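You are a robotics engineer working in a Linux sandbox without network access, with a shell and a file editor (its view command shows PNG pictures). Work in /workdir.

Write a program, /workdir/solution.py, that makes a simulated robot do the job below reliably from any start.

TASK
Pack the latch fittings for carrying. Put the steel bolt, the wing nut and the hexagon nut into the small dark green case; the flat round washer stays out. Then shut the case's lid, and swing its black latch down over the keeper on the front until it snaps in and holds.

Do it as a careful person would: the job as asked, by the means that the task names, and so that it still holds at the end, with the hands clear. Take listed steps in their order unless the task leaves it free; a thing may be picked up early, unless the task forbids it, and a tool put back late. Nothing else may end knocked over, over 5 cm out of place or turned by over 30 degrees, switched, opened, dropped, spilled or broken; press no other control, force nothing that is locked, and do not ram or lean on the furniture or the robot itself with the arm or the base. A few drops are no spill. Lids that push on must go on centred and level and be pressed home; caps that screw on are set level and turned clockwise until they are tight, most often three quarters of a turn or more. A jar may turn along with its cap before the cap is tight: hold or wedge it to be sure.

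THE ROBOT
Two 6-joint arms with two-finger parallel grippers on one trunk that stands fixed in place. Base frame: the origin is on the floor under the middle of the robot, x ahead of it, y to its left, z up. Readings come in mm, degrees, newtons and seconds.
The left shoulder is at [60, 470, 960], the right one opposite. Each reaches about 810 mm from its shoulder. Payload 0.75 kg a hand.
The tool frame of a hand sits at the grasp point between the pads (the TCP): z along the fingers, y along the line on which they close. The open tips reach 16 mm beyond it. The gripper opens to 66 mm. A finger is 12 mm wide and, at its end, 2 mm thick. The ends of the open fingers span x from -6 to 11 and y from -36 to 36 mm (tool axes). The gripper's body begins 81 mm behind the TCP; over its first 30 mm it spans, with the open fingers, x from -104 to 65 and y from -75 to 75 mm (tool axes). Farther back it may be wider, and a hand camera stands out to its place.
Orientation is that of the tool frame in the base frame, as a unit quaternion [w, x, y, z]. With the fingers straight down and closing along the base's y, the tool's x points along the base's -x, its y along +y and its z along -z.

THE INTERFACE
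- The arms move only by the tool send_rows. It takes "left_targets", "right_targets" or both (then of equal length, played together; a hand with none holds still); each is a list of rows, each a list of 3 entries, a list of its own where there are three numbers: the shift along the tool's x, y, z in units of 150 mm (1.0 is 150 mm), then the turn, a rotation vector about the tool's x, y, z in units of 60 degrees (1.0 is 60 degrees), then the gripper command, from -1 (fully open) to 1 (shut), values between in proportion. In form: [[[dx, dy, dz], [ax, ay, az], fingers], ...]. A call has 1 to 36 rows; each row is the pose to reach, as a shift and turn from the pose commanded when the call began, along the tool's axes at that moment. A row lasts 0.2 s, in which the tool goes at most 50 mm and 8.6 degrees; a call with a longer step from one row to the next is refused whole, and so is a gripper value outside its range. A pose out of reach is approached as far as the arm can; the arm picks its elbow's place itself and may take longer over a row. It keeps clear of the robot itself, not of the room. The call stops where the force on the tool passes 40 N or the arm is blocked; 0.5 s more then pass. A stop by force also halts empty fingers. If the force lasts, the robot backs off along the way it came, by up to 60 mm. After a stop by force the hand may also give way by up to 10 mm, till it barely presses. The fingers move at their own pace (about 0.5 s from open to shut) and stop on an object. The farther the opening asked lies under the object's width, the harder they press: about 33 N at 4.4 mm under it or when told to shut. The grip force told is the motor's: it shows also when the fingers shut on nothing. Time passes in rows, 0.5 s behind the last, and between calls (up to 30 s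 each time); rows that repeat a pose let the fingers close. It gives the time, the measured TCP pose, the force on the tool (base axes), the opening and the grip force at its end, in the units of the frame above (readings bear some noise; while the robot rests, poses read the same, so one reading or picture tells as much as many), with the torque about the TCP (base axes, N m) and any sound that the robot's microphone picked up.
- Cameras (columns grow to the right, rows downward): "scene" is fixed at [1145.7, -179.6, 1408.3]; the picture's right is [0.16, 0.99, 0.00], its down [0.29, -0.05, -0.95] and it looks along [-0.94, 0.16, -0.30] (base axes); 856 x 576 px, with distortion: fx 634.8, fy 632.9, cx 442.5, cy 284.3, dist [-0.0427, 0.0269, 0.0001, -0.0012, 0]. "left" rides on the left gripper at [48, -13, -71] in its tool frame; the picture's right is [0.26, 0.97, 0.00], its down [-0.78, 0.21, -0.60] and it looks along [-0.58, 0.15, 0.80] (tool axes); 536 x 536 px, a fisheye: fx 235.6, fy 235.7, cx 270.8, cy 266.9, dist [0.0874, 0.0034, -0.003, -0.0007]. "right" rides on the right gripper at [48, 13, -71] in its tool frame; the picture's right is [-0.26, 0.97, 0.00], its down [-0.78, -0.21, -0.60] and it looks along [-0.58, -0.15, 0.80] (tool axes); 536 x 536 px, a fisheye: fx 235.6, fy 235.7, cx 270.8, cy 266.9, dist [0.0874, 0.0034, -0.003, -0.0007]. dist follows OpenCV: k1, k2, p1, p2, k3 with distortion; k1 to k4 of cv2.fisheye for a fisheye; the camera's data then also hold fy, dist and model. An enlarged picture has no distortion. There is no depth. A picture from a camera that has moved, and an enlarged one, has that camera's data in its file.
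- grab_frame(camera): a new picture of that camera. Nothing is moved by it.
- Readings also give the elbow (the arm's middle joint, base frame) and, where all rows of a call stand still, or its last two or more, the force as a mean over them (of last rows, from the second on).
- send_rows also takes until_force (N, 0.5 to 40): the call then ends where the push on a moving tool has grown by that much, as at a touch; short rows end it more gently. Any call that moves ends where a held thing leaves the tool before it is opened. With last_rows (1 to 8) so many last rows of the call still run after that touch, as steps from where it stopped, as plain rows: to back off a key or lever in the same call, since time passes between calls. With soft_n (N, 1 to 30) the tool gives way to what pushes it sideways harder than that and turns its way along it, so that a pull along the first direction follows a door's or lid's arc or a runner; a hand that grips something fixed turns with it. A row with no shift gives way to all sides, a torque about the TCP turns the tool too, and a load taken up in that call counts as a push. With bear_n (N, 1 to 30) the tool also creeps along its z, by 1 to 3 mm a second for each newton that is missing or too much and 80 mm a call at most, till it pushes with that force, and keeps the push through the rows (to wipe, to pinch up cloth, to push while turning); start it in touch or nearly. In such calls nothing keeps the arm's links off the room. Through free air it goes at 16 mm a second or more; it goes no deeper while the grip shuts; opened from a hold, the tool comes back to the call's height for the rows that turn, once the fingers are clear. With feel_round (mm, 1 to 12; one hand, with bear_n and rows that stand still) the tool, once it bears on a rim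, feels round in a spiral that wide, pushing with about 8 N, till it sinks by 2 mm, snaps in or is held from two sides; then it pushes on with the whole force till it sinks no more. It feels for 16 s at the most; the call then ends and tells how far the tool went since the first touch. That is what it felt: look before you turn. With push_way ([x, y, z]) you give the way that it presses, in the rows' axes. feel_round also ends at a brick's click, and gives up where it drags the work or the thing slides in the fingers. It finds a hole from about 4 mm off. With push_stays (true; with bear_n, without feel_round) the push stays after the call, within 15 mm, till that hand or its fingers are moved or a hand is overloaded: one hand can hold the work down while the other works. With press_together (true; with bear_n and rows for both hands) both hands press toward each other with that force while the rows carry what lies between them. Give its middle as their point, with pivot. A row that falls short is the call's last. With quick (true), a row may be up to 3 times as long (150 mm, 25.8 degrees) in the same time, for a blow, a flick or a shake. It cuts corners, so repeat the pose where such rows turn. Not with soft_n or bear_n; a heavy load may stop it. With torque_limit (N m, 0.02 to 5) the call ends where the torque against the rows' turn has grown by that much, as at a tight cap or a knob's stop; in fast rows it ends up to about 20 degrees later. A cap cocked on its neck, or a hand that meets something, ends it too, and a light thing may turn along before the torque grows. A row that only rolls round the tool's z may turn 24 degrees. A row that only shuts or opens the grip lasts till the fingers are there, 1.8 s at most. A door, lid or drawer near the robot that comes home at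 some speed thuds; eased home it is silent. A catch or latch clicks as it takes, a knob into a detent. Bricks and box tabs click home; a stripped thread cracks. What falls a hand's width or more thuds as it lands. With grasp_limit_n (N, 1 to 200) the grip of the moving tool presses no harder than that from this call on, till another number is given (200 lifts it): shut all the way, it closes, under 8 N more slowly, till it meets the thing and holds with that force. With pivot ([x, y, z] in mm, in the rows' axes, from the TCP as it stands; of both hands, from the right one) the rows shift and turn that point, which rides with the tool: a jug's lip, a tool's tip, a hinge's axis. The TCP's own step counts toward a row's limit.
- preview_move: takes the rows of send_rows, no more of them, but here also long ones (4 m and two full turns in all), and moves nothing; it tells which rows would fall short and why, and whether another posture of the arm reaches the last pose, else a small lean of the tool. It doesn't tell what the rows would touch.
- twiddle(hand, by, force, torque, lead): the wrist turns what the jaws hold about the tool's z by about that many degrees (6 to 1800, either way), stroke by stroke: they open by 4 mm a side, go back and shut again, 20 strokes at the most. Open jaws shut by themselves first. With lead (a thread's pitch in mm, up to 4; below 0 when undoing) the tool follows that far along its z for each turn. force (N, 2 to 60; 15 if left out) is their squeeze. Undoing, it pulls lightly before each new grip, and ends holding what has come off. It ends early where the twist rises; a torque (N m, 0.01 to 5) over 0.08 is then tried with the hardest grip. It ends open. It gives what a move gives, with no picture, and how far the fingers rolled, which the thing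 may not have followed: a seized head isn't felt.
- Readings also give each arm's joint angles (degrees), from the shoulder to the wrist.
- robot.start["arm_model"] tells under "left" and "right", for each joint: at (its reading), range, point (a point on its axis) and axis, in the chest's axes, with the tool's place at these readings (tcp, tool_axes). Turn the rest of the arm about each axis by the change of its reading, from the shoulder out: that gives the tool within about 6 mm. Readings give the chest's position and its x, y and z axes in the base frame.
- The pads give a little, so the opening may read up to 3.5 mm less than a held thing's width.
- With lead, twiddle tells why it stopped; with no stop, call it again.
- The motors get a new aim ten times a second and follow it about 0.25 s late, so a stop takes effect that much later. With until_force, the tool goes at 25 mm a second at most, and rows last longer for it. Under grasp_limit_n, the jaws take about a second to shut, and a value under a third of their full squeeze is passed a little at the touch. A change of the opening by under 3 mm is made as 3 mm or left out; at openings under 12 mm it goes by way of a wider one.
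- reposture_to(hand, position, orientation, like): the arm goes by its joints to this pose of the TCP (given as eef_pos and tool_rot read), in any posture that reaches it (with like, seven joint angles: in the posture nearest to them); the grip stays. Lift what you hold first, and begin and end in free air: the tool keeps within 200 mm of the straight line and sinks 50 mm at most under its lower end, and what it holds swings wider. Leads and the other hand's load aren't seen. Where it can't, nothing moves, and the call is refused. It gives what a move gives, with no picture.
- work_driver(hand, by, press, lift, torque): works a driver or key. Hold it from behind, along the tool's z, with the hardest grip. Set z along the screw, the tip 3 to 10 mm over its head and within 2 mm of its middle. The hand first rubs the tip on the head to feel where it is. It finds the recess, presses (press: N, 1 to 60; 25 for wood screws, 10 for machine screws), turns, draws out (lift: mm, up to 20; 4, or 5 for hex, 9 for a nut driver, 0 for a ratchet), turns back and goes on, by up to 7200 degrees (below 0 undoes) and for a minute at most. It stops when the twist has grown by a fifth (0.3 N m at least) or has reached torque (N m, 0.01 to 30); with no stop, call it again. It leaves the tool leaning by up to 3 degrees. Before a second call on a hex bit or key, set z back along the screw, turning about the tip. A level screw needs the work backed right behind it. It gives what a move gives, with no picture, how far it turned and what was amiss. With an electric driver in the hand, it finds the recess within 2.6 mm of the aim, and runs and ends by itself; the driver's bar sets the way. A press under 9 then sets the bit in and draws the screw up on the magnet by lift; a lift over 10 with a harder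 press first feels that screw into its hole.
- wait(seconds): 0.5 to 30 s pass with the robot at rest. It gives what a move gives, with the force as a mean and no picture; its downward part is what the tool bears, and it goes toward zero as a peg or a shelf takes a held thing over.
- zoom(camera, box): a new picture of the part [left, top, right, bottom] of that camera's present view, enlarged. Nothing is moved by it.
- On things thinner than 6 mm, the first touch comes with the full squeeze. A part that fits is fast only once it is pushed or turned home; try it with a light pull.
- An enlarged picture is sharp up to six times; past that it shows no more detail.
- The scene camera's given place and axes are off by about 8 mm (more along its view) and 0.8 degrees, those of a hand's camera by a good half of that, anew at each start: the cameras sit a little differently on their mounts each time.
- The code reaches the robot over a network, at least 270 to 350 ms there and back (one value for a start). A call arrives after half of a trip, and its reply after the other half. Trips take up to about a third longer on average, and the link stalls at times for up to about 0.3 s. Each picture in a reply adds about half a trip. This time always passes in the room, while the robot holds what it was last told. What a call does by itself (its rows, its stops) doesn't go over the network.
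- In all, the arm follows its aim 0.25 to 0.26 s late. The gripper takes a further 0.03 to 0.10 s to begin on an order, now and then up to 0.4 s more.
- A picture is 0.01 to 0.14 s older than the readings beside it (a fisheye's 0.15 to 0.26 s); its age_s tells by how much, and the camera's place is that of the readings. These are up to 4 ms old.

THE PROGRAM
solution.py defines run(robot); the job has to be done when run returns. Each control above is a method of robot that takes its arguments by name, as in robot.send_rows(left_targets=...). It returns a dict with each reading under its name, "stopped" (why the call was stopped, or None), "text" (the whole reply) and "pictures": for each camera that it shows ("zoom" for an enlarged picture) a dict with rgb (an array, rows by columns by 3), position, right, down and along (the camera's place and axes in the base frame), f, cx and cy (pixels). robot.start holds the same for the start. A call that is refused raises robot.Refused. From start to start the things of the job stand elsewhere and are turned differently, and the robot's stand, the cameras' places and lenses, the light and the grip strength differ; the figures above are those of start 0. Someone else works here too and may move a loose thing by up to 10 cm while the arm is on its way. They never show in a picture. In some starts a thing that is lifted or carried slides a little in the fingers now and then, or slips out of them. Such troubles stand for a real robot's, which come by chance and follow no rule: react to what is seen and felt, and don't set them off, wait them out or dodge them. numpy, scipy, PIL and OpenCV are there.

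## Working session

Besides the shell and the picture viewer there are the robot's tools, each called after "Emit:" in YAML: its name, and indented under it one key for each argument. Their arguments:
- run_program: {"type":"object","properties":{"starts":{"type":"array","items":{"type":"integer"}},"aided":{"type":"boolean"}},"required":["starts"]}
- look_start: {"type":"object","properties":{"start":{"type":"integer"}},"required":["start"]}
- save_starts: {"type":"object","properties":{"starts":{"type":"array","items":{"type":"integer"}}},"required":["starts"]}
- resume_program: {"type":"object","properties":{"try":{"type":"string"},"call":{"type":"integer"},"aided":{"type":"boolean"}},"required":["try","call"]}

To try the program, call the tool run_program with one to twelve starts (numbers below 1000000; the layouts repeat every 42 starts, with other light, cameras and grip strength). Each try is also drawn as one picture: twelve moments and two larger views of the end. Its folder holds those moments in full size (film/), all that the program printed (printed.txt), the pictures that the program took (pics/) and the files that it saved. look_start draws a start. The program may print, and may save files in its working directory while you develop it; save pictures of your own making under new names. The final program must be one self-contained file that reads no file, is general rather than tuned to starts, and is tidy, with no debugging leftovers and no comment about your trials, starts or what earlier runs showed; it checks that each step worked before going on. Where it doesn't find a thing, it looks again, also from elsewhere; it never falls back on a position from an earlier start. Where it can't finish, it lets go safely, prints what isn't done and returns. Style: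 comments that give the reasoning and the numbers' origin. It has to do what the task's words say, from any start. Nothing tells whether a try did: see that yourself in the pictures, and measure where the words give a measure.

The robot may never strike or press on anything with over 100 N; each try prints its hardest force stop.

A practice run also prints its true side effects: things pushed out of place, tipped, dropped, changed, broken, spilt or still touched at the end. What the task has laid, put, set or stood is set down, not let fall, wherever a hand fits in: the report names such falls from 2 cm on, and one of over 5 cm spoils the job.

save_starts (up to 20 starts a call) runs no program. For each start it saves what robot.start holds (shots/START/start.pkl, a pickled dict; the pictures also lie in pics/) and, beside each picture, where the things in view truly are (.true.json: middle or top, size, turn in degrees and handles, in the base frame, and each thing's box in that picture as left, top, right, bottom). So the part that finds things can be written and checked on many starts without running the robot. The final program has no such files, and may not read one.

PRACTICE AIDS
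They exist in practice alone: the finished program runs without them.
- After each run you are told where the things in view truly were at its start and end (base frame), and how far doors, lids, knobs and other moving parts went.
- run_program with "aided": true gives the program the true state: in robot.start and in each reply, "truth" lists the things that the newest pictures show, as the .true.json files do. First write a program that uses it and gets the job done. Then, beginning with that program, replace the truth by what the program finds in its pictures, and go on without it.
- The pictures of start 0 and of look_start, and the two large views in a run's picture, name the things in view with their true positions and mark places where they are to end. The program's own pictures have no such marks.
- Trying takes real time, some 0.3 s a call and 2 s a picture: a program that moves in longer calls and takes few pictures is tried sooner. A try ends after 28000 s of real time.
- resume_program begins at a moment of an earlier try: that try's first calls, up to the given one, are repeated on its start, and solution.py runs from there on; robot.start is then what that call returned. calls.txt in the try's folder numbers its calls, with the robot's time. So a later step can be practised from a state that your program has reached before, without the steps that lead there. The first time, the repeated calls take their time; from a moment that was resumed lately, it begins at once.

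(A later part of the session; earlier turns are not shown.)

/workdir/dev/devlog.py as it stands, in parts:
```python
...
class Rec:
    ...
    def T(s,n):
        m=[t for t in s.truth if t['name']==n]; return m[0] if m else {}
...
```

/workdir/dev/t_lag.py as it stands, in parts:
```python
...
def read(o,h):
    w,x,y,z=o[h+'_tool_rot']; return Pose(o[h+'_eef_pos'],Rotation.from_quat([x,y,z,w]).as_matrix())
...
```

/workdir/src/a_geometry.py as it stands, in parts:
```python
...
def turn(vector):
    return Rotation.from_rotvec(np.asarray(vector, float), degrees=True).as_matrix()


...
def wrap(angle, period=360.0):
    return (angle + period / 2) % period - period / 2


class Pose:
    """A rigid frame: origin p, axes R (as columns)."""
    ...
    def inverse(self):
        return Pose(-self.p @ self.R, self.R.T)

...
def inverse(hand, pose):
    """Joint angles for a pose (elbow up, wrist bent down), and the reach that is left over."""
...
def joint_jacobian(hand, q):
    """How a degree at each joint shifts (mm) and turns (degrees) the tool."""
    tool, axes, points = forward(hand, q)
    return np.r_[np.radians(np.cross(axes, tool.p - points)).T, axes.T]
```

```bash
cd /workdir && cat src/c_room.py src/d_robot.py
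```

```text
# ---------------------------------------------------------------------------
# Keeping clear: the hand as points, the things on the board as blocks
# ---------------------------------------------------------------------------

def skin(corners, step):
    """Points over the faces of a solid with eight corners, ordered as box() gives them."""
    corners = np.reshape(corners, (2, 2, 2, 3))
    lengths = [np.linalg.norm(np.diff(corners, axis=k), axis=-1).max() for k in range(3)]
    at = grid(*[np.linspace(0, 1, int(np.ceil(length / step)) + 1) for length in lengths])
    at = at[np.any((at == 0) | (at == 1), 1)]
    return np.einsum("ni,nj,nk,ijkd->nd", *[np.c_[1 - at[:, k], at[:, k]] for k in range(3)], corners)


# The gripper behind its fingers (tool frame), measured on pictures and checked against the data sheet.
HAND_BODY = np.concatenate([skin(box(*sides), 12) for sides in (
    (-25, 25, -76, 76, -100, -65), (-35, 35, -76, 76, -108, -100),      # the fingers' rail and its plate
    (35, 66, -25, 25, -92, -68), (-104, -35, -23, 23, -135, -85),       # the two cameras
    (-35, 25, -28, 28, -225, -108))])                                   # the wrist
FINGER_SKIN = np.concatenate([skin([(x, y, z) for z, x0, x1, y0, y1 in pair for x in (x0, x1) for y in (y0, y1)], step)
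                              for pair, step in zip(zip(FINGER, FINGER[1:]), (4, 7, 10))])


def hand_points(gap):
    finger = FINGER_SKIN + [0, gap / 2, 0]
    return np.concatenate([finger, finger * [1, -1, 1], HAND_BODY])


def block_distance(points, sides, radius=0.0):
    """How far points lie outside a block (x from, x to, y from, ...) with rounded edges; negative inside."""
    beyond = np.maximum(np.array(sides[0::2]) - points, points - np.array(sides[1::2])) + radius
    return np.linalg.norm(np.maximum(beyond, 0), axis=-1) + np.minimum(beyond.max(-1), 0) - radius


CAVITY = (-47, 56, -66, 66, FLOOR_Z, 500)


class Room:
    """What stands on the board: the case with its lid and latch, and other blocks as (frame, sides)."""

    def __init__(self, case, lid, latch, blocks=()):
        self.case = case
        self.blocks = [(case @ lid_frame(lid), (-56, 66, -75, 75, RIM_Z, LID_TOP_Z), 8)]
        if latch is not None:
            self.blocks.append((case @ latch_frame(lid, latch), (-71, -57, -16, 16, 43, 90), 0))
        self.blocks += [(frame, sides, 0) for frame, sides in blocks]

    def distance(self, points):
        local = self.case.into(points)
        tray = np.maximum(block_distance(local, (-57, 65, -77.6, 77.6, -50, RIM_Z + 7), 7), local[..., 2] - RIM_Z)
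        nearest = [np.maximum(tray, -block_distance(local, CAVITY, 8)),
                   block_distance(local, (-65, -50, -63, 63, 64, RIM_Z)),       # the keeper
                   block_distance(local, (65, 73, -64, 64, 72, 80))]            # the hinge
        return np.min(nearest + [block_distance(frame.into(points), *block) for frame, *block in self.blocks], axis=0)

    def slack(self, pose, points):
        """The least room round these tool points. The farther from the fingertips, the less surely
        their place is known (about 3 degrees), and only the tips may come down to the board."""
        placed, back = pose.out(points), np.linalg.norm(points - TIP * [1, 0, 1], axis=1)
        over_board = np.where(points[:, 2] < -20, placed[:, 2] - BOARD_Z, np.inf)
        return float((np.minimum(self.distance(placed), over_board) - 0.05 * back).min())


DOWN = np.diag([-1.0, 1.0, -1.0])


def pointing(azimuth, tilt, roll=0.0):
    """A tool orientation: fingers leaning out of straight down by `tilt`, toward `azimuth`."""
    return turn([0, 0, azimuth]) @ turn([0, -tilt, 0]) @ DOWN @ turn([0, 0, roll])


def at_tip(point, R):
    """The tool's pose with the middle of its fingertips at this point."""
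    return Pose(np.asarray(point, float) - R @ TIP, R)


def bearing(hand, point):
    x, y = np.asarray(point[:2]) - SHOULDER[hand][:2]
    return np.degrees(np.arctan2(y, x))


def freedom(hand, pose):
    """How well the arm reaches a pose: the least margin (mm or degrees) to its stretched length,
    to the ends of its joints and to the straight wrist, where the forearm would have to spin."""
    q, spare = inverse(hand, pose)
    return min(spare, q[1] + 80, 165 - q[2], 160 - abs(q[3]), 2 * (q[4] - 8), 133 - q[4], 175 - abs(q[5]))


def eased(count):
    return (1 - np.cos(np.linspace(0, np.pi, count + 1)[1:])) / 2


def joint_path(hand, stations, stride):
    """Poses along straight lines in joint space, which keep the wrist off its ends, with steps of at
    most `stride` mm and 7 degrees (a row may have 50 mm and 8.6 degrees)."""
    path = []
    angles = [inverse(hand, pose)[0] for pose in stations]
    for start, end in zip(angles, angles[1:]):
        count = 2
        while True:
            leg = [forward(hand, start + share * (end - start))[0] for share in np.r_[0, eased(count)]]
            steps = np.array([a.twist_to(b) for a, b in zip(leg, leg[1:])])
            excess = max(np.linalg.norm(steps[:, :3], axis=1).max() / stride, np.linalg.norm(steps[:, 3:], axis=1).max() / 7)
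            if excess <= 1:
                break
            count = int(count * excess) + 1
        path += leg[1:]
    return path


def drawn_back(hand, pose, rise):
    """A pose higher up, pulled toward the shoulder as far as the reach demands."""
    inward = -turn([0, 0, bearing(hand, pose.p)])[:, 0]
    for back in range(0, 300, 15):
        raised = pose.shifted(rise * UP + back * inward)
        if inverse(hand, raised)[1] > 10:
            break
    return raised


def route(hand, start, goal, points, room):
    """Stations from start to goal: the plainest way that keeps clear, else the clearest one."""
    wanted = min(20, room.slack(start, points) - 3, room.slack(goal, points) - 3)
    leaves, arrives = ([[], [pose.shifted(-70 * pose.R[:, 2])]] + [[drawn_back(hand, pose, rise)] for rise in (50, 110, 190)]
                       + [[pose.shifted(-90 * pose.R[:, 2]), drawn_back(hand, pose.shifted(-90 * pose.R[:, 2]), 130)]]
                       for pose in (start, goal))
    ways = [[start, *leave, *arrive[::-1], goal] for leave in leaves for arrive in arrives
            if all(freedom(hand, pose) > 0 for pose in leave + arrive)]
    ways.sort(key=lambda way: sum(np.linalg.norm(a.p - b.p) + 30 for a, b in zip(way, way[1:])))
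    best = (-np.inf, ways[0])
    for way in ways:
        slack = min(room.slack(pose, points) for pose in joint_path(hand, way, 25))
        if slack >= wanted:
            return way
        best = max(best, (slack, way), key=lambda entry: entry[0])
    return best[1]


# ---------------------------------------------------------------------------
# The robot: what is believed about its errors, and how its arms are moved
# ---------------------------------------------------------------------------

class Belief:
    """A Kalman filter for the case's place and for the error in each arm's readings.

    An arm's error is taken as fixed offsets of its joints plus a remainder at the tool, which drifts
    as the arm moves. State: the case (x, y, yaw), then per arm 6 offsets and 6 for the remainder.
    """
    FIRST = {"left": 3, "right": 15}

    def __init__(self):
        arm = [0.7, 1.2, 1.2, 2, 2, 3] + [4, 4, 4, 0.6, 0.6, 0.6]      # gives the stated 2 to 6 degrees
        self.mean = np.r_[450.0, 0, 0, np.zeros(24)]
        self.covariance = np.diag(np.r_[300, 300, 30, arm, arm] ** 2.0)

    @property
    def case(self):
        return Pose.on_board(self.mean[:3])

    def selector(self, hand, reading):
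        """The map from the state to this reading's error (6) and the case's place (3)."""
        first, H = self.FIRST[hand], np.zeros((9, len(self.mean)))
        H[:6, first:first + 6] = joint_jacobian(hand, inverse(hand, reading)[0])
        H[:6, first + 6:first + 12] = np.eye(6)
        H[6:, :3] = np.eye(3)
        return H

    def error(self, hand, reading):
        return self.selector(hand, reading)[:6] @ self.mean

    def drift(self, hand, twist):
        # Between looks 250 mm apart the remainder changes by about 3 mm and half a degree.
        share = min(1.0, 0.05 + np.linalg.norm(twist * [1, 1, 1, 3, 3, 3]) / 250)
        index = self.FIRST[hand] + 6 + np.arange(6)
        self.covariance[index, index] += share * np.array([3, 3, 3, 0.5, 0.5, 0.5]) ** 2

    def loosen_case(self, shift, yaw):
        self.covariance[[0, 1, 2], [0, 1, 2]] += np.array([shift, shift, yaw], float) ** 2

    def absorb(self, H, mean, covariance):
        """Takes over a fit that began from this belief's prior for H @ state."""
        prior = H @ self.covariance @ H.T
        gain = self.covariance @ H.T @ np.linalg.inv(prior)
        self.mean = self.mean + gain @ (mean - H @ self.mean)
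        self.covariance = self.covariance - gain @ (prior - covariance) @ gain.T
        self.covariance = (self.covariance + self.covariance.T) / 2


class Link:
    """The connection to the robot; it keeps the newest readings."""

    def __init__(self, robot):
        self.robot, self.readings = robot, robot.start

    def send_rows(self, **arguments):
        self.readings = self.robot.send_rows(**arguments)
        return self.readings


def dead_band(q):
    """The least and most by which the joints' commands can lead them (degrees) before they slip.
    Measured in free air; the shoulder's band is widest, and grows with the weight that it holds out."""
    out = 306 * np.sin(np.radians(q[1] + 11.3)) + 300 * np.sin(np.radians(q[1] + q[2]))
    return (np.array([-0.15, -0.2 - 0.0038 * out, -0.3, -0.15, -0.45, -0.1]),
            np.array([0.15, 1.05 - 0.0025 * out, 0.4, 0.15, 0.1, 0.1]))


class Arm:
    """One arm. Poses given to it are true poses; it allows for the believed error of its readings
    and for the friction in its soft joints. Moves return why they ended early, or None."""
    JOINT_ENDS = np.array([[-170, -100, 27, -172, -100, -173], [170, 68, 175, 172, 125, 173]])

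    def __init__(self, link, belief, hand):
        self.link, self.belief, self.hand = link, belief, hand
        self.side = 1 if hand == "left" else -1
        self.command = self.home = self.last_look = self.reading
        self.command_known = True
        self.mount = self.reading.inverse() @ Picture(link.robot.start["pictures"][hand]).told
        self.opening = FULL_GAP

    @property
    def reading(self):
        w, x, y, z = self.link.readings[self.hand + "_tool_rot"]
        return Pose(self.link.readings[self.hand + "_eef_pos"], Rotation.from_quat([x, y, z, w]).as_matrix())

    @property
    def pose(self):
        return self.reading.nudged(self.belief.error(self.hand, self.reading))

    @property
    def gap(self):
        return self.link.readings[self.hand + "_finger_gap"]

    def angles(self, pose):
        return inverse(self.hand, pose)[0]

    def aim(self, pose):
        """The reading at which the tool truly has this pose."""
        aim = pose
        for _ in range(2):
            aim = pose.nudged(-self.belief.error(self.hand, aim))
        return aim

    def row(self, command):
        step = self.command.inverse() @ command
        return [(step.p / 150).tolist(), (turn_between(np.eye(3), step.R) / 60).tolist(), 1 - 2 * self.opening / FULL_GAP]

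    def play(self, commands, **options):
        """Sends commanded poses as rows, split to stay within 50 mm and 8.6 degrees a row and 36 rows a call."""
        queue = []
        for start, end in zip([self.command] + commands, commands):
            twist = start.twist_to(end)
            parts = int(max(np.linalg.norm(twist[:3]) / 47, np.linalg.norm(twist[3:]) / 8)) + 1
            queue += [start.nudged(twist * (i + 1) / parts) for i in range(parts)]
        while queue:
            # A rotation vector folds over at half a turn, so a call ends before that.
            near = [np.linalg.norm(turn_between(self.command.R, pose.R)) < 150 for pose in queue[:36]]
            count = near.index(False) if False in near else len(near)
            reply = self.link.send_rows(**{self.hand + "_targets": [self.row(pose) for pose in queue[:count]]}, **options)
            why = reply["stopped"] or ("out of reach" if "out of reach" in reply["text"] else None)
            if why:
                self.command, self.command_known = self.reading, False
                return why
            self.command, queue = queue[count - 1], queue[count:]
        return None

    def follow(self, aims, rest=0, **options):
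        """Leads the readings through these poses: where a joint turns back, its command is taken
        briskly across the dead band. A lead found beyond the band is kept for a short way."""
        last = self.angles(self.reading)
        lead = self.angles(self.command) - last
        excess = lead - np.clip(lead, *dead_band(last))
        commands = []
        for q in map(self.angles, aims):
            excess *= np.exp(-np.abs(q - last) / 10)
            low, high = dead_band(q)
            lead = np.clip(lead + 8 * (q - last), low + np.minimum(excess, 0), high + np.maximum(excess, 0))
            commands.append(forward(self.hand, np.clip(q + lead, *self.JOINT_ENDS))[0])
            last = q
        self.lead = lead
        return self.play(commands + commands[-1:] * rest, **options)

    def glide(self, pose, speed=60, rest=1, **options):
        """A straight move with a soft start and end; `speed` is its mean in mm/s."""
        start = self.reading
        twist = start.twist_to(self.aim(pose))
        count = int(np.ceil(max(np.linalg.norm(twist[:3]) / (0.2 * speed), np.linalg.norm(twist[3:]) / 4, 1)))
        return self.follow([start.nudged(share * twist) for share in eased(count)], rest, **options)

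    def settle(self, pose, tolerance=2.0):
        """Takes up what the joints have trailed."""
        for _ in range(3):
            if np.linalg.norm(self.pose.out(TIP) - pose.out(TIP)) < tolerance or self.glide(pose):
                break

    def travel(self, goal, room, load=np.zeros((0, 3)), stride=42):
        """A move through free air round what stands on the board; `load` gives a held thing's points."""
        for _ in range(3):      # with the arm stretched, friction alone can read as a force that stops it
            points = np.concatenate([hand_points(self.gap), hand_points(self.opening), load])
            stations = route(self.hand, self.pose, goal, points, room)
            why = self.follow(joint_path(self.hand, [self.reading] + [self.aim(pose) for pose in stations[1:]], stride), 1)
            if not why:
                break
        if not why and not self.command_known:      # after a free move the joints trail by what the model says
            self.command, self.command_known = forward(self.hand, self.angles(self.reading) + self.lead)[0], True
        return why

    def set_opening(self, opening, **options):
        self.opening = float(np.clip(opening, 0, FULL_GAP))
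        self.play([self.command] * 3, **options)

    def sight(self, data):
        self.belief.drift(self.hand, self.last_look.twist_to(self.reading))
        self.last_look = self.reading
        H = self.belief.selector(self.hand, self.reading)[:6]
        return Sight(Picture(data), self.reading, self.mount, self.gap, H @ self.belief.mean, H @ self.belief.covariance @ H.T)

    def look(self):
        return self.sight(self.link.robot.grab_frame(camera=self.hand)["pictures"][self.hand])
```

```bash
cd /workdir && cat dev/devlog.py dev/exp6.py dev/exp8.py dev/mont.py dev/build.sh
```

```text
import pickle, time
np.set_printoptions(linewidth=200, suppress=True, precision=1)
class Rec:
    """dev only: records calls"""
    def __init__(s, robot):
        s.r=robot; s.start=robot.start; s.Refused=robot.Refused; s.log=[('start',{},robot.start)]; s.truth=robot.start.get('truth',[])
    def __getattr__(s, name):
        def call(**kw):
            o=getattr(s.r,name)(**kw); s.log.append((name,kw,o)); s.truth=o.get('truth') or s.truth
            return o
        return call
    def save(s): pickle.dump(s.log,open('log.pkl','wb'))
    def T(s,n):
        m=[t for t in s.truth if t['name']==n]; return m[0] if m else {}
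    def state(s):
        c=s.T('small case'); return f"case {c.get('centre')} yaw {c.get('yaw')} tilt {c.get('tilt')} lid {s.T('small case lid').get('now')} latch {s.T('small case latch').get('now')}"
def extra(o):
    known=('clock','left_','right_','chest','left joints','right joints')
    return [l for l in o['text'].split('\n') if not l.startswith(known)]
azimuth=bearing
def see_case(arm,lid=105,search=False):
    s=arm.look(); B=arm.belief; H=B.selector(arm.hand,arm.reading); y=H@B.mean
    f=fit_case(s,lid,y,H@B.covariance@H.T,search)
    print('see',arm.hand,f.found,f.seen,(f.params-y),B.mean[:3])
    if f.found>60 and f.share>.5: B.absorb(H,f.params,f.covariance)
def prepare(arm,c):
    sg=arm.side; room=Room(Pose.on_board([c[0],c[1],0]),105,80)
    p=[min(c[0]-130,330),sg*max(sg*c[1]+170,120),1050]; arm.travel(Pose(p,pointing(azimuth(arm.hand,p),10)),room)
    s=arm.look(); f=fit_mount(s.picture,arm.mount,arm.gap); print('mount',f.params,f.share); arm.mount=arm.mount.nudged(f.params)
    p=[c[0]-120,c[1]+sg*200,1130]; arm.travel(Pose(p,pointing(azimuth(arm.hand,p),45)),room); see_case(arm,search=True)
def resumed(robot):
    r=Rec(robot); r.start=dict(robot.start); r.start['pictures']={}
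    for h in ('left','right','scene'): r.start['pictures'].update(r.grab_frame(camera=h)['pictures'])
    return r
def run(robot):
    robot=Rec(robot); link=Link(robot); B=Belief()
    c=robot.T('small case')['centre']; hand='left' if c[1]>-10 else 'right'; sg=1 if hand=='left' else -1
    other='right' if sg>0 else 'left'
    room=lambda lid: Room(B.case,lid,80)
    L=Arm(link,B,hand); O=Arm(link,B,other); prepare(O,c); O.travel(O.home,room(105)); prepare(L,c)
    def rep(t,A=L): print(t,B.case.into(A.pose.out(TIP)),'lead',(A.command.p-A.reading.p).round(),'F',np.round(link.readings[A.hand+'_ft_force']),robot.state(),extra(link.readings),link.readings['stopped'] or '')
    def zs():
        p=Picture(robot.start['pictures']['scene']); u=p.pixels(p.told.into(B.case.out([0,0,130]))); h=p.focal[0]*190/np.linalg.norm(p.told.p-B.case.p)
        robot.zoom(camera='scene',box=[int(u[0]-h),int(u[1]-h),int(u[0]+h),int(u[1]+h)])
    def zh(A,pt,half):
        s=A.look(); u=s.pixels(B.case.out(pt)); robot.zoom(camera=A.hand,box=[int(u[0]-half),int(u[1]-half),int(u[0]+half),int(u[1]+half)])
    def P(a,y):
        ob=np.interp(a,[0,105],[-15,25]); inward=np.interp(a,[0,105],[20,10])
        z=np.array([0,-sg,0]); x=np.array([-1.,0,0]); R=turn([0,0,sg*inward])@turn([-sg*ob,0,0])@np.array([x,np.cross(z,x),z]).T
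        return B.case@lid_frame(a)@at_tip(np.array([-93,0,85])-R[:,2]*y,R)
    print([round(Room(B.case,a,None).slack(P(a,0),hand_points(36))) for a in (105,60,30,0,-4)],[round(freedom(hand,P(a,0))) for a in (105,60,30,0)])
    L.travel(P(105,80),room(105)); see_case(L)
    L.glide(P(105,0)); L.settle(P(105,0)); rep('at')
    L.set_opening(36)
    L.follow([L.aim(P(a,0)) for a in np.r_[np.arange(103,12,-3),np.arange(12,-3.1,-1)]],rest=1); rep('shut')
    L.glide(P(-3,80),50); rep('out'); see_case(L,0)
    pts=hand_points(0)
    for d in (10,0,-10,-20,-30):
        R=pointing(-sg*(90+d),45); x=66
        while room(0).distance((B.case@at_tip([x,-sg*15,70],R)).out(pts)).min()<3 and x<120: x+=1
        if freedom(hand,B.case@at_tip([x+10,-sg*15,70],R))>25: break
    print('backstop',d,x)
    S=lambda dx,up=0: B.case@at_tip(np.array([x+dx,-sg*15,70+up]),R)
    L.opening=0; L.travel(S(10,60),room(0)); see_case(L,0); L.glide(S(8)); L.settle(S(0)); rep('stop'); L.look()
    for az,tilt in ((30,50),(40,50),(45,55),(50,60),(55,65),(60,70)):
        RQ=pointing(sg*az,tilt)
        if freedom(other,B.case@at_tip([-60,0,50],RQ))>30: break
    print('push',az,tilt)
    def Q(a,off=0):
        f=latch_frame(0,a); n=RQ.T@f.R[:,0]; lead=((pts-TIP)@n).max()
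        return B.case@at_tip(f.out([-71-off-lead,0,50]),RQ)
    O.opening=0; O.travel(Q(80,70),room(0)); see_case(O,0); O.glide(Q(80,12)); O.settle(Q(80,12)); rep('above',O); zs()
    O.follow([O.aim(Q(a)) for a in np.arange(80,5,-4)],rest=1); rep('down',O); zs()
    hold=L.pose
    for k in range(14):
        O.play([O.command.shifted(B.case.R[:,0]*2),O.command.shifted(B.case.R[:,0]*4)]); rep('push',O)
        if link.readings['stopped'] or robot.T('small case latch')['now']<1 or link.readings.get('heard'): break
        if k%2: L.glide(hold); rep('     stop')
    O.look(); zs()
    O.glide(Q(0,50),60); rep('back',O); O.look(); zs()
    L.glide(S(15,70),60); rep('free')
    G=B.case@at_tip([-75,sg*70,70],pointing(-sg*90,75,180)); L.opening=66
    G=B.case@at_tip([-72,sg*80,50],pointing(-sg*90,45)); L.travel(G,room(0)); see_case(L,0); zh(L,[-62,0,62],45)
    robot.save()
def run(robot):
    robot=resumed(robot); link=Link(robot); B=Belief(); O=Arm(link,B,'right'); O.opening=0; O.command_known=False
    O.mount=O.mount.nudged(np.array([-3.3,-5.2,-3.1,-0.1,-0.4,0.1]))
    B.mean[:3]=[420,45,-3]; B.covariance[:3,:3]=np.diag([100,100,9.])
    room=lambda: Room(B.case,0,6)
    O.glide(O.pose.shifted([-50,0,30])); O.opening=66
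    G=lambda p,az,t: B.case@at_tip(p,pointing(az,t))
    O.travel(G([-130,-80,90],40,40),room()); see_case(O,0)
    def zh(A,pt,half):
        s=A.look(); u=s.pixels(B.case.out(pt)); robot.zoom(camera=A.hand,box=[int(u[0]-half),int(u[1]-half),int(u[0]+half),int(u[1]+half)])
    for p,az,t in (([-85,-105,42],88,54),([-120,-60,36],60,52),([-130,-10,34],25,52)):
        O.travel(G(p,az,t),room()); see_case(O,0); zh(O,[-62,0,64],45); print(B.case.into(O.sight(robot.log[-2][2]['pictures']['right']).camera().p))
    robot.save()
import sys,cv2,numpy as np
def mont(files,out,cols=3,scale=1.0,labels=None):
    ims=[]
    for i,f in enumerate(files):
        im=cv2.imread(f) if isinstance(f,str) else f
        im=cv2.resize(im,None,fx=scale,fy=scale,interpolation=cv2.INTER_AREA if scale<1 else cv2.INTER_CUBIC)
        if labels: cv2.putText(im,str(labels[i]),(5,20),0,0.6,(0,0,255),2)
        ims.append(im)
    h=max(i.shape[0] for i in ims);w=max(i.shape[1] for i in ims)
    rows=(len(ims)+cols-1)//cols
    M=np.zeros((rows*h,cols*w,3),np.uint8)
    for i,im in enumerate(ims):
        M[i//cols*h:i//cols*h+im.shape[0],i%cols*w:i%cols*w+im.shape[1]]=im
    cv2.imwrite(out,M)
#!/bin/sh
cd /workdir && cat src/*.py "$@" > solution.py && python -c "import ast;ast.parse(open('solution.py').read())"
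```

View /workdir/runs/016_start23/pics/055_zoom.png

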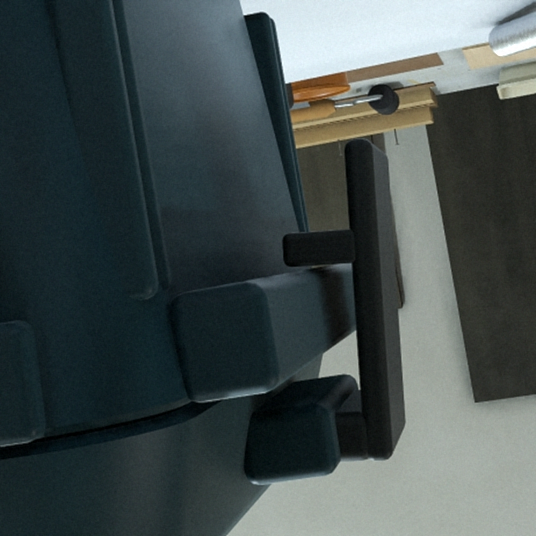

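View /workdir/runs/016_start23/pics/060_zoom.png

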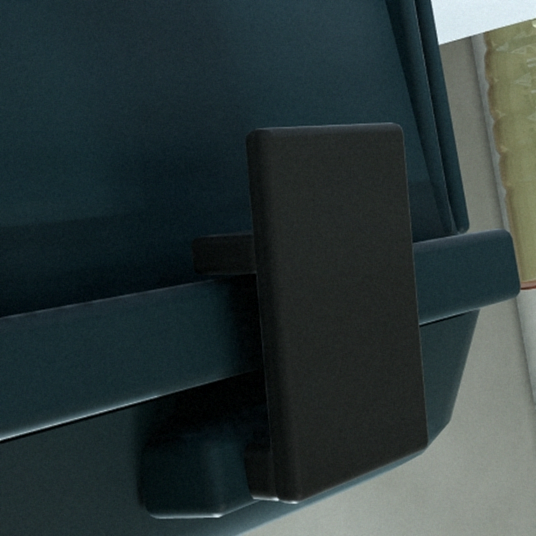

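View /workdir/runs/016_start23/pics/065_zoom.png

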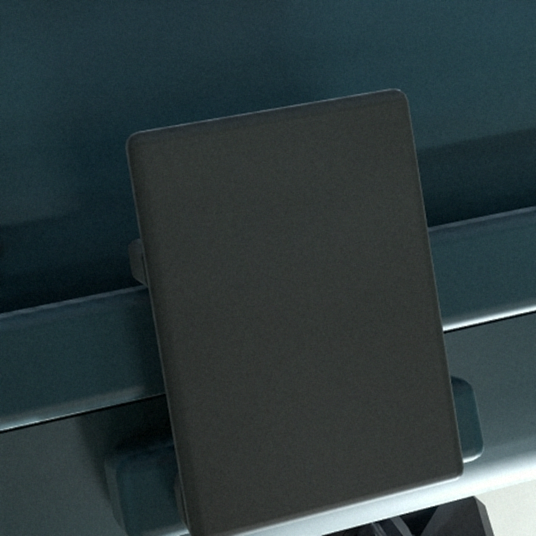

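```bash
cd /workdir && cat runs/015_start23/printed.txt | cut -c1-260; cat runs/015_start23/calls.txt | cut -c1-150 | head -70; python - <<'E'
import pickle,pprint
L=pickle.load(open('runs/015_start23/log.pkl','rb'))
for t in L[0][2]['truth']:
    if 'case' in t['name']: pprint.pprint(t,width=200)
E
```

```text
mount [-3.3 -5.2 -3.1 -0.1 -0.4  0.1] 0.9945054945054945
see right 359 419 [  1.7  -0.1  -0.2  -0.4  -1.3   0.6 -30.5  50.4  -4.5] [450.   0.   0.]
mount [ 3.7 -0.9 -2.6 -0.  -0.2  0.1] 1.0
see left 397 419 [-3.1 -0.2 18.1 -2.4 -2.4 -2.2 -6.4 -1.   1.5] [419.5  50.4  -4.5]
[18, 23, 29, 22, 12] [63, 64, 48, 30]
see left 187 285 [ 11.9  -1.7 -19.1   0.7   0.2   2.2   6.   -6.2  -0.5] [413.1  49.4  -3. ]
at [119.5  -0.9 230.2] lead [-0.  1.  6.] F [-15.   6.  -5.] case [410.0, 49.0, 958.0] yaw -92.0 tilt 0 lid 105.0 latch 80.0 [] 
shut [-92.1   0.4  73.1] lead [-3.  0. -1.] F [ 2. -2.  7.] case [410.0, 49.0, 958.0] yaw -92.0 tilt 0 lid -0.0 latch 74.1 [] 
out [-122.3   72.3   93.6] lead [-2.  2.  8.] F [  9. -10.  -4.] case [410.0, 49.0, 958.0] yaw -92.0 tilt 0 lid -0.0 latch 70.2 [] 
see left 106 145 [-4.5  3.3 -2.   1.2  0.4  0.3 -0.9  0.1  0.4] [419.   43.2  -3.5]
backstop -10 108
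see left 8 100 [10.8  2.5  5.7 -0.2 -0.1  0.4 -0.4  2.3 -0.2] [418.2  43.3  -3.1]
stop [108.1 -16.6  69.8] lead [-4.  0. 28.] F [ 27. -16.   4.] case [410.0, 49.0, 958.0] yaw -92.0 tilt 0 lid -0.0 latch 70.2 [] 
push 30 50
see right 167 237 [ 1.1  3.4 -1.3 -0.2 -0.1  0.5  1.   0.6  0.1] [418.2  43.3  -3.1]
above [-99.6   0.7 105.8] lead [ 0.  0. 29.] F [-2. -2. -8.] case [410.0, 49.0, 958.0] yaw -92.0 tilt 0 lid -0.0 latch 70.2 [] 
down [-79.4   0.2  50.5] lead [ 1. -1.  1.] F [-1. -2.  4.] case [412.0, 49.0, 958.0] yaw -92.0 tilt 0 lid -0.0 latch 5.7 [] 
push [-76.2  -1.3  49.9] lead [2. 1. 2.] F [-2. -4.  4.] case [415.0, 49.0, 958.0] yaw -92.0 tilt 0 lid 0.0 latch 5.7 [] 
push [-71.6  -2.7  46.9] lead [2. 2. 5.] F [ -6. -13.   1.] case [420.0, 49.0, 958.0] yaw -92.0 tilt 0 lid -0.0 latch 5.7 [] 
     stop [107.9 -16.9  69.9] lead [-4.  0. 27.] F [15. -9. -0.] case [420.0, 49.0, 958.0] yaw -92.0 tilt 0 lid -0.0 latch 5.7 [] 
push [-68.2  -3.   46.4] lead [2. 2. 5.] F [ -7. -18.  -1.] case [424.0, 49.0, 958.0] yaw -92.0 tilt 0 lid -0.0 latch 5.7 [] 
push [-64.1  -3.2  46.4] lead [2. 2. 5.] F [ -6. -17.  -0.] case [428.0, 48.0, 958.0] yaw -92.0 tilt 0 lid -0.0 latch 5.7 [] 
     stop [107.5 -17.3  70.5] lead [-4.  1. 26.] F [ 23. -14.   2.] case [428.0, 48.0, 958.0] yaw -92.0 tilt 0 lid -0.0 latch 5.7 [] 
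push [-60.2  -3.7  46.2] lead [2. 3. 6.] F [ -8. -18.  -2.] case [432.0, 48.0, 958.0] yaw -92.0 tilt 0 lid -0.0 latch 5.7 [] 
push [-58.5  -2.2  45.8] lead [4. 1. 6.] F [-10. -18.  -0.] case [433.0, 48.0, 958.0] yaw -92.0 tilt 0 lid -0.0 latch 5.5 [] 
     stop [109.6 -15.1  70.4] lead [-3.  2. 24.] F [11. -7. -1.] case [435.0, 49.0, 958.0] yaw -91.0 tilt 0 lid -0.0 latch 5.6 [] 
push [-55.2  -2.2  45. ] lead [5. 1. 7.] F [-10. -17.  -0.] case [436.0, 49.0, 958.0] yaw -90.0 tilt 0 lid -0.0 latch 5.4 [] 
push [-53.4  -0.9  45.1] lead [ 7. -0.  7.] F [-10. -17.  -1.] case [438.0, 50.0, 958.0] yaw -89.0 tilt 0 lid -0.0 latch 5.3 [] 
     stop [112.4 -15.5  73.3] lead [-7. -5.  4.] F [-19.  15.  -5.] case [440.0, 47.0, 959.0] yaw -89.0 tilt 1 lid -0.0 latch 5.4 [] 
push [-52.2   0.4  45.9] lead [10. -2.  6.] F [-10. -13.   0.] case [440.0, 47.0, 959.0] yaw -89.0 tilt 1 lid -0.0 latch 5.2 [] 
push [-51.3   2.5  44.9] lead [13. -4.  7.] F [-13. -18.  -1.] case [440.0, 47.0, 959.0] yaw -89.0 tilt 1 lid -0.0 latch 5.0 [] 
     stop [113.  -14.7  72.3] lead [-13.  -6.  17.] F [ 31. -14.   7.] case [440.0, 47.0, 959.0] yaw -89.0 tilt 1 lid -0.0 latch 4.9 [] 
push [-51.4   5.4  44.6] lead [17. -7.  7.] F [-16. -18.   0.] case [440.0, 47.0, 959.0] yaw -89.0 tilt 1 lid -0.0 latch 4.7 [] 
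push [-50.8   6.8  43.8] lead [20. -8.  8.] F [-19. -19.   1.] case [440.0, 47.0, 959.0] yaw -89.0 tilt 1 lid -0.0 latch 4.3 [] 
     stop [111.5 -13.5  72.6] lead [-16.  -8.  14.] F [ 33. -16.   6.] case [440.0, 45.0, 959.0] yaw -86.0 tilt 1 lid -0.0 latch 4.3 [] 
push [-48.2   7.2  43.3] lead [21. -9.  9.] F [-21. -22.  -1.] case [441.0, 46.0, 959.0] yaw -86.0 tilt 1 lid -0.0 latch 4.2 [] 
push [-47.4   8.   43.3] lead [ 25. -10.   9.] F [-22. -20.  -1.] case [441.0, 47.0, 959.0] yaw -86.0 tilt 1 lid -0.0 latch 4.1 [] 
     stop [113.9 -11.   72.2] lead [-22. -16.  -6.] F [30. -8. 14.] case [442.0, 47.0, 959.0] yaw -86.0 tilt 0 lid -0.0 latch 4.0 [] 
back [-125.6    0.2   43.5] lead [-2. -3. 23.] F [ 5. 20. -2.] case [425.0, 38.0, 958.0] yaw -88.0 tilt 0 lid -0.0 latch 5.8 [] 
free [99.9 -1.  47.6] lead [-1.  2. 16.] F [ 15. -11.   3.] case [425.0, 38.0, 958.0] yaw -88.0 tilt 0 lid -0.0 latch 5.8 [] 
see left 10 215 [ 6.  -1.7  3.4 -0.2 -0.5  0.3 -0.1  0.1  0.1] [419.2  43.9  -3. ]
1 4.0 s send_rows
2 4.4 s grab_frame
3 7.7 s send_rows
4 8.1 s grab_frame
5 13.8 s send_rows
6 17.4 s send_rows
7 17.7 s grab_frame
8 20.9 s send_rows
9 21.3 s grab_frame
10 29.9 s send_rows
11 33.2 s send_rows
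12 33.6 s grab_frame
13 36.4 s send_rows
14 37.7 s send_rows
15 39.3 s send_rows
16 47.5 s send_rows
17 50.8 s send_rows
18 53.6 s send_rows
19 54.0 s grab_frame
20 61.1 s send_rows
21 61.5 s grab_frame
22 63.5 s send_rows
23 64.8 s send_rows
24 65.1 s grab_frame
25 71.4 s send_rows
26 71.7 s grab_frame
27 74.2 s send_rows
28 75.5 s send_rows
29 76.7 s send_rows
30 78.0 s send_rows
31 78.4 s zoom
32 83.6 s send_rows
33 84.0 s zoom
34 85.4 s send_rows
35 86.7 s send_rows
36 88.0 s send_rows
37 89.3 s send_rows
38 90.5 s send_rows
39 91.8 s send_rows
40 93.1 s send_rows
41 94.3 s send_rows
42 95.6 s send_rows
43 96.9 s send_rows
44 98.2 s send_rows
45 99.4 s send_rows
46 100.7 s send_rows
47 102.0 s send_rows
48 103.3 s send_rows
49 104.6 s send_rows
50 105.8 s send_rows
51 107.1 s send_rows
52 108.4 s send_rows
53 109.7 s send_rows
54 111.0 s send_rows
55 111.4 s grab_frame
56 111.9 s zoom
57 114.6 s send_rows
58 115.0 s grab_frame
59 115.5 s zoom
60 118.6 s send_rows
61 121.5 s send_rows
62 121.9 s grab_frame
63 122.6 s grab_frame
64 123.1 s zoom
{'centre': [410.0, 49.0, 958.0], 'foot_top_z': [921.0, 996.0], 'name': 'small case', 'size': [150.0, 130.0, 75.0], 'tilt': 0, 'yaw': -92.0}
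{'axis': [0.03, 1.0, 0.0],
 'centre': [513.0, 46.0, 1054.0],
 'handles': [[520.0, -4.0, 1112.0]],
 'moves': 'turns',
 'name': 'small case lid',
 'now': 105.0,
 'pivot': [479.0, 47.0, 997.0],
 'shut_open': [0.0, 105.0]}
{'axis': [0.03, 1.0, 0.0],
 'centre': [531.0, 45.0, 1139.0],
 'handles': [[534.0, 45.0, 1156.0]],
 'moves': 'turns',
 'name': 'small case latch',
 'now': 80.0,
 'pivot': [522.0, 45.0, 1120.0],
 'shut_open': [0.0, 80.0]}
```

```bash
cd /workdir && cat dev/lag2.py; cat > dev/stiff.py <<'E'
import sys,pickle,glob
exec(open('/workdir/src/a_geometry.py').read())
np.set_printoptions(linewidth=200,suppress=True,precision=2)
def rd(o,h):
    w,x,y,z=o[h+'_tool_rot']; return Pose(o[h+'_eef_pos'],Rotation.from_quat([x,y,z,w]).as_matrix())
X=[];Y=[]
for f in ['runs/015_start23/log.pkl']+glob.glob('runs/014_*/log.pkl'):
    L=pickle.load(open(f,'rb')); cmd={h:rd(L[0][2],h) for h in ('left','right')}; ok={h:True for h in cmd}
    for n,kw,o in L[1:]:
        if n!='send_rows': continue
        for h in cmd:
            if h+'_targets' in kw:
                r=kw[h+'_targets'][-1]; cmd[h]=cmd[h]@Pose(np.array(r[0])*150,turn(np.array(r[1])*60))
                if o['stopped'] or 'out of reach' in o['text'] or 'bear_n' in kw: ok[h]=False
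                if ok[h]:
                    q=inverse(h,rd(o,h))[0]; lead=inverse(h,cmd[h])[0]-q
                    J=joint_jacobian(h,q); J=np.r_[np.degrees(J[:3])/1000,J[3:]]
                    tau=-J.T@np.r_[o[h+'_ft_force'],o[h+'_ft_torque']]
                    X.append(lead);Y.append(tau)
X=np.array(X);Y=np.array(Y);print(len(X))
for j in range(6):
    A=np.c_[X[:,j],np.ones(len(X))]; c=np.linalg.lstsq(A,Y[:,j],rcond=None)[0]; print(j,c,'Nm/deg; res',np.std(A@c-Y[:,j]),'range',X[:,j].min(),X[:,j].max())
print(np.c_[X,Y][20:50])
E
python dev/stiff.py
```

```text
import sys,pickle,glob; sys.path.insert(0,'/workdir')
exec(''.join(open(f).read() for f in ('src/a_geometry.py','src/b_vision.py','src/c_room.py')))
np.set_printoptions(linewidth=200,suppress=True,precision=2)
def rd(o,h):
    w,x,y,z=o[h+'_tool_rot']; return Pose(o[h+'_eef_pos'],Rotation.from_quat([x,y,z,w]).as_matrix())
def calls(path):
    L=pickle.load(open(path,'rb')); cmd={h:rd(L[0][2],h) for h in ('left','right')}; prev={h:L[0][2] for h in cmd}; out=[]
    for i,(n,kw,o) in enumerate(L):
        if n!='send_rows': continue
        for h in cmd:
            rows=kw.get(h+'_targets')
            if rows is None: continue
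            traj=[cmd[h]]+[cmd[h]@Pose(np.array(r[0])*150,turn(np.array(r[1])*60)) for r in rows]
            cmd[h]=traj[-1]
            out.append(dict(i=i,hand=h,q=np.array([inverse(h,p)[0] for p in traj]),spare=inverse(h,traj[-1])[1],before=inverse(h,rd(prev[h],h))[0],after=inverse(h,rd(o,h))[0],ja=o[h+'_joint angles'],F=o[h+'_ft_force'],odd=len(kw)>1 or o['stopped'] or 'reach' in o['text'],lead=traj[-1].p-rd(o,h).p))
            prev[h]=o
    return out
if __name__=='__main__':
    for c in calls(sys.argv[1]):
        if c['hand']==sys.argv[2]: print('%3d'%c['i'],'q',c['after'].round(),'moved',(c['after']-c['before']).round(1),'lag',c['q'][-1]-c['after'],c['lead'].round(),'!' if c['odd'] else '')
75
0 [2.57 0.1 ] Nm/deg; res 1.7353536922660004 range -4.250088435859187 0.8237236754260024
1 [0.85 0.75] Nm/deg; res 1.9821507924228188 range -3.259226985217481 0.5793323564408297
2 [ 3.24 -0.88] Nm/deg; res 2.9253121300773812 range -1.65096733643324 2.8187675151955602
3 [-0.05 -0.27] Nm/deg; res 0.6171712701566323 range -1.8304651862239893 0.8882422960349885
4 [0.98 0.2 ] Nm/deg; res 2.8347823107568213 range -1.2446729553746252 1.8080874495465622
5 [-0.03 -0.  ] Nm/deg; res 0.05415985868640211 range -0.6929841857389696 1.09966479442582
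[[ -0.17  -2.16  -1.19   0.59  -0.24  -0.62  -0.25  -4.33  -3.53  -1.21  -0.93  -0.09]
 [ -0.21  -0.21   0.1    0.16  -0.21   0.16   0.02   2.19   1.11   0.18  -0.04  -0.09]
 [ -0.37  -0.12  -0.19   0.5   -0.51  -0.13   0.07   2.22   0.35   0.17  -0.82  -0.02]
 [ -0.32  -0.28  -0.42   0.62  -0.6   -0.13   0.81   0.45  -3.14  -0.49  -2.52   0.05]
 [  0.06  -2.94   1.14  -1.36  -0.54   0.85  -2.12  -0.99   2.31  -0.23   3.08  -0.04]
 [ -0.34  -0.2   -0.59   0.54  -0.52  -0.04   1.38  -0.45  -4.81  -0.85  -3.34   0.03]
 [ -0.37  -0.22  -0.61   0.74  -0.62  -0.15   1.77  -0.11  -4.45  -0.73  -3.28   0.01]
 [  0.05  -2.95   1.22  -0.94  -0.59   0.24  -3.56   0.21   4.77   0.04   5.16  -0.01]
 [ -0.37  -0.14  -0.77   0.82  -0.56  -0.27   1.16  -1.04  -5.25  -0.95  -3.37   0.06]
 [ -0.56  -0.16  -0.77   0.69  -0.39  -0.21   0.41   0.05  -4.65  -0.9   -3.22   0.02]
 [  0.17  -2.63   0.9   -0.75  -0.11   0.66  -1.59  -1.11   1.59  -0.03   2.48   0.07]
 [ -0.59  -0.13  -0.95   0.66  -0.22  -0.34   0.18  -0.02  -4.62  -0.91  -3.12   0.06]
 [ -0.79  -0.13  -0.87   0.46  -0.24  -0.14  -0.08  -0.28  -4.82  -1.03  -3.12   0.02]
 [ -0.52  -0.81   1.11  -0.92  -0.36   0.21   1.25  -1.8   -5.12  -0.92  -4.51  -0.12]
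 [ -1.11  -0.08  -0.79   0.44  -0.4   -0.21  -1.03   0.11  -3.68  -0.84  -2.37   0.09]
 [ -1.45  -0.18  -0.87   0.67  -0.22  -0.55  -1.32  -0.47  -5.26  -1.28  -3.12   0.05]
 [ -0.88  -2.59   2.11  -1.15  -0.47   0.47  -6.29   2.52   7.01   0.05   6.16  -0.04]
 [ -1.83  -0.35  -0.5    0.08  -0.32  -0.09  -3.07   0.22  -5.03  -1.49  -2.87   0.06]
 [ -2.14  -0.29  -0.71   0.07  -0.17  -0.26  -4.29   0.86  -5.18  -1.65  -3.     0.08]
 [ -1.19  -2.16   1.66  -1.06   0.28   0.34  -6.51   1.91   7.31   0.09   6.92   0.  ]
 [ -2.3   -0.37  -0.58  -0.08  -0.45  -0.22  -4.57  -0.01  -6.3   -1.94  -3.3    0.06]
 [ -2.59  -0.17  -0.88  -0.1   -0.35  -0.44  -5.46  -0.5   -6.37  -2.07  -3.16   0.08]
 [ -1.98  -0.01   1.15  -1.2    0.86  -0.05  -8.59   6.69   8.88  -0.08   5.72  -0.18]
 [  0.15  -2.55   0.07   0.44   0.44   0.05  -2.04  -1.5    4.11   0.6    3.74  -0.06]
 [  0.34  -2.86   2.82  -0.75  -1.24   1.1   -1.3    1.37   2.84  -0.03   3.51   0.01]
 [ -4.25  -0.82   0.96  -1.83   1.81  -0.17 -14.4    1.98   9.59  -0.88   6.9   -0.1 ]
 [ -0.01   0.47   0.24   0.17   0.2   -0.13   0.56   0.92   0.31   0.4   -0.05  -0.01]
 [  0.03  -1.61  -0.09  -0.23  -0.58  -0.02  -0.22  -2.27  -1.69  -0.25  -0.05   0.01]
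 [  0.04   0.05   0.44   0.26   0.04   0.01   0.5   -0.08  -1.3    0.2   -1.19   0.03]
 [  0.     0.48   0.54   0.07   0.13  -0.01   0.44   1.85   2.19   0.31   0.73   0.  ]]
```

```bash
cd /workdir && cat > dev/t_hold.py <<'E'
import sys,pickle,glob,json
exec(''.join(open(f).read() for f in sorted(glob.glob('/workdir/src/*.py'))))
from scipy.spatial import cKDTree
np.set_printoptions(linewidth=200,suppress=True,precision=0)
def truth(n):
    return {t['name']:t for t in json.load(open(glob.glob(f'/workdir/shots/{n}/pics/*scene.true.json')[0]))} if False else None
f=glob.glob('/workdir/shots/0/pics/*scene.true.json')[0]; print(open(f).read()[:300])
E
python dev/t_hold.py; cat dev/table.py; cat dev/base.py | head -30
```

```text
{"time_s": 0.0, "things": [{"name": "bolt", "centre": [360.0, 289.0, 930.0], "size": [58.0, 20.0, 17.0], "yaw": 89.0, "tilt": 0, "foot_top_z": [921.0, 938.0], "box": [636, 422, 674, 435]}, {"name": "small case", "centre": [405.0, 66.0, 958.0], "size": [150.0, 130.0, 75.0], "yaw": -84.0, "tilt": 0, "
import json,pickle,glob,os,numpy as np
for s in sorted(int(x) for x in os.listdir('shots')):
    d=pickle.load(open(f'shots/{s}/start.pkl','rb'))
    T={t['name']:t for t in json.load(open(f'shots/{s}/pics/000_scene.true.json'))['things']}
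    o=f'{s:2d} '
    for n in ['small case','bolt','wing nut','nut']:
        t=T.get(n)
        o+= f"{n[:5]} {[int(v) for v in t['centre']]} {int(t['yaw']):4d} {[int(v) for v in t['size']]}| " if t else f'{n} -| '
    l=T.get('small case lid');k=T.get('small case latch')
    o+=f" lid {l['now']} lat {k['now']} cam {d['pictures']['scene']['position'].round().tolist()}"
    print(o)
    print('     ',[n for n in T if n not in ['small case','bolt','wing nut','nut','small case lid','small case latch']], d['left_eef_pos'], d['chest position'])
import numpy as np, cv2, pickle
from scipy.spatial.transform import Rotation as Rot
def q2R(q): return Rot.from_quat([q[1],q[2],q[3],q[0]]).as_matrix()
def R2q(R):
    q=Rot.from_matrix(R).as_quat(); return [q[3],q[0],q[1],q[2]]
def rv(v): return Rot.from_rotvec(v).as_matrix()
def lg(R): return Rot.from_matrix(R).as_rotvec()
def Rz(a): return rv([0,0,np.radians(a)])
def Ry(a): return rv([0,np.radians(a),0])
def Rx(a): return rv([np.radians(a),0,0])
DOWN=np.diag([-1.,1,-1])
SH={'left':np.array([60,470,960.]),'right':np.array([60,-470,960.])}
def orient(hand,p,tilt,roll=0):
    d=np.array(p)-SH[hand]; az=np.degrees(np.arctan2(d[1],d[0]))
    return Rz(az)@Ry(-tilt)@DOWN@Rz(roll)
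def camR(c): return np.array([c['right'],c['down'],c['along']],float).T
def project(c,P,R=None,t=None):
    R=camR(c) if R is None else R; t=np.array(c['position']) if t is None else t
    X=(np.atleast_2d(P)-t)@R
    fy=c.get('fy',c['f']); m=c.get('model')
    if m=='fisheye':
        r=np.hypot(X[:,0],X[:,1]); th=np.arctan2(r,X[:,2]); k=c['dist']
        td=th*(1+k[0]*th**2+k[1]*th**4+k[2]*th**6+k[3]*th**8); s=td/np.maximum(r,1e-9)
        x,y=X[:,0]*s,X[:,1]*s
    else:
        x,y=X[:,0]/X[:,2],X[:,1]/X[:,2]
        if m=='radial':
            k1,k2,p1,p2,k3=c['dist']; r2=x*x+y*y; g=1+k1*r2+k2*r2*r2+k3*r2**3
            x,y=x*g+2*p1*x*y+p2*(r2+2*x*x), y*g+p1*(r2+2*y*y)+2*p2*x*y
    return np.c_[c['cx']+c['f']*x,c['cy']+fy*y]
```

```bash
cd /workdir && cat > dev/lay.py <<'E'
import sys,pickle,glob,json
exec(''.join(open(f).read() for f in sorted(glob.glob('/workdir/src/*.py'))))
np.set_printoptions(linewidth=200,suppress=True,precision=1)
def layout(s):
    T={}
    for c in ('left','right','scene'):
        T.update({t['name']:t for t in json.load(open(f'/workdir/shots/{s}/pics/000_{c}.true.json'))['things']})
    return T
def place(t,off=0): return [t['centre'][0],t['centre'][1],wrap(t['yaw']+off)]
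if __name__=='__main__':
    for s in range(42):
        T=layout(s); print(s,*[f"{n[:4]} {tuple(int(v) for v in place(T[n],90 if n=='small case' else 0))}" if n in T else n+' -' for n in ('small case','bolt','nut','wing nut','washer')])
E
python dev/lay.py
```

```text
0 smal (405, 66, 6) bolt (360, 289, 89) nut (473, 324, 71) wing (292, -53, 144) washer -
1 smal (475, 56, -8) bolt (405, 249, -127) nut (464, 229, 121) wing (516, -149, -177) washer -
2 smal (446, 53, 1) bolt (381, 296, 17) nut (617, 192, 163) wing (430, -155, -53) washer -
3 smal (472, -43, -1) bolt (421, 170, 46) nut (603, 152, 17) wing (524, -256, 85) wash (500, -210, -90)
4 smal (435, 0, 0) bolt (334, 219, 100) nut (557, 179, 141) wing (370, -228, -48) wash (500, -160, -90)
5 smal (435, 0, 0) bolt (312, 253, 85) nut (566, 186, 56) wing (348, -149, 19) wash (500, -160, -90)
6 smal (421, 49, -8) bolt (398, 203, 134) nut (340, 192, 52) wing (378, -183, -48) washer -
7 smal (401, 11, -5) bolt (463, 167, -129) nut (412, 243, -128) wing (510, -214, -72) washer -
8 smal (488, 61, -1) bolt (398, 199, 74) nut (394, 144, 71) wing (325, -173, 168) washer -
9 smal (342, 99, -4) bolt (326, 267, -37) nut (388, 219, -155) wing (381, -109, -75) washer -
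10 smal (351, -39, -5) bolt (321, 223, -148) nut (609, 142, -26) wing (475, -132, 150) wash (500, -210, -90)
11 smal (450, 68, -8) bolt (433, 245, -127) nut (423, 327, -90) wing (531, -142, -133) washer -
12 smal (428, -28, 2) bolt (363, 176, 63) nut (547, 132, -103) wing (536, -125, -83) washer -
13 smal (475, -212, -2) bolt (256, 72, 147) nut (352, 60, -42) wing (242, -279, 27) wash (450, -360, -90)
14 smal (458, 74, 0) bolt (419, 256, 81) nut (532, 271, -179) wing (355, -145, -136) washer -
15 smal (468, -6, 9) bolt (466, 230, 106) nut (414, 150, 25) wing (382, -240, -121) wash (500, -210, -90)
16 smal (359, 15, 6) bolt (337, 265, 176) nut (547, 170, -71) wing (479, -172, 30) washer -
17 smal (406, 60, 2) bolt (365, 275, -3) nut (495, 201, -74) wing (465, -86, 16) washer -
18 smal (451, 28, -1) bolt (463, 277, -71) nut (522, 283, 97) wing (408, -185, -64) washer -
19 smal (445, -76, 1) bolt (315, 202, 108) nut (617, 157, 174) wing (300, -170, -7) wash (500, -210, -90)
20 smal (451, -17, 2) bolt (391, 220, 55) nut (545, 120, -146) wing (315, -251, 131) wash (500, -210, -90)
21 smal (527, -88, -5) bolt (466, 53, -27) nut (582, 155, 106) wing (349, -224, 122) washer -
22 smal (456, -83, -4) bolt (541, 174, 42) nut (675, 222, -177) wing (639, -202, 122) washer -
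23 smal (410, 49, -2) bolt (306, 244, 66) nut (501, 167, 30) wing (501, -112, -122) wash (500, -160, -90)
24 smal (480, 56, -8) bolt (516, 244, -101) nut (575, 203, -160) wing (419, -138, -149) washer -
25 smal (379, -4, 8) bolt (292, 135, -6) nut (366, 163, 111) wing (351, -123, -36) wash (500, -210, -90)
26 smal (515, 81, 4) bolt (396, 312, -3) nut (340, 224, 166) wing (491, -59, 3) washer -
27 smal (435, 50, 0) bolt (423, 301, -179) nut (537, 186, -176) wing (431, -71, -143) washer -
28 smal (435, 50, 0) bolt (297, 103, 25) nut (436, 234, -50) wing (542, -131, -159) washer -
29 smal (435, 50, 0) bolt (304, 185, -115) nut (416, 267, -82) wing (431, -79, -47) washer -
30 smal (435, 50, 0) bolt (494, 170, 2) nut (576, 329, 158) wing (324, -83, -127) washer -
31 smal (375, 24, -5) bolt (303, 200, -147) nut (488, 116, 175) wing (360, -177, -85) washer -
32 smal (429, 144, 0) bolt (466, 311, 174) nut (545, 152, -140) wing (350, -129, -157) washer -
33 smal (486, 29, 2) bolt (407, 265, -115) nut (580, 217, -179) wing (358, 23, 12) washer -
34 smal (454, 0, -8) bolt (528, 230, 102) nut (544, 111, 122) wing (452, -195, 31) washer -
35 smal (435, 50, 0) bolt (388, 264, -88) nut (630, 212, -16) wing (529, -116, -77) washer -
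36 smal (487, 48, -4) bolt (336, 309, 178) nut (400, 323, -141) wing (310, -69, -93) washer -
37 smal (432, -35, 6) bolt (433, 181, -6) nut (600, 122, 176) wing (406, -279, 125) wash (500, -210, -90)
38 smal (492, 83, -9) bolt (326, 214, -55) nut (443, 307, 125) wing (324, -182, 8) washer -
39 smal (397, -68, 9) bolt (324, 105, -115) nut (559, 222, 167) wing (329, -265, -155) wash (500, -210, -90)
40 smal (447, 42, 4) bolt (398, 194, 82) nut (591, 232, 124) wing (495, -203, -98) washer -
41 smal (396, -57, 3) bolt (312, 235, -8) nut (334, 191, 128) wing (292, -98, -62) washer -
```

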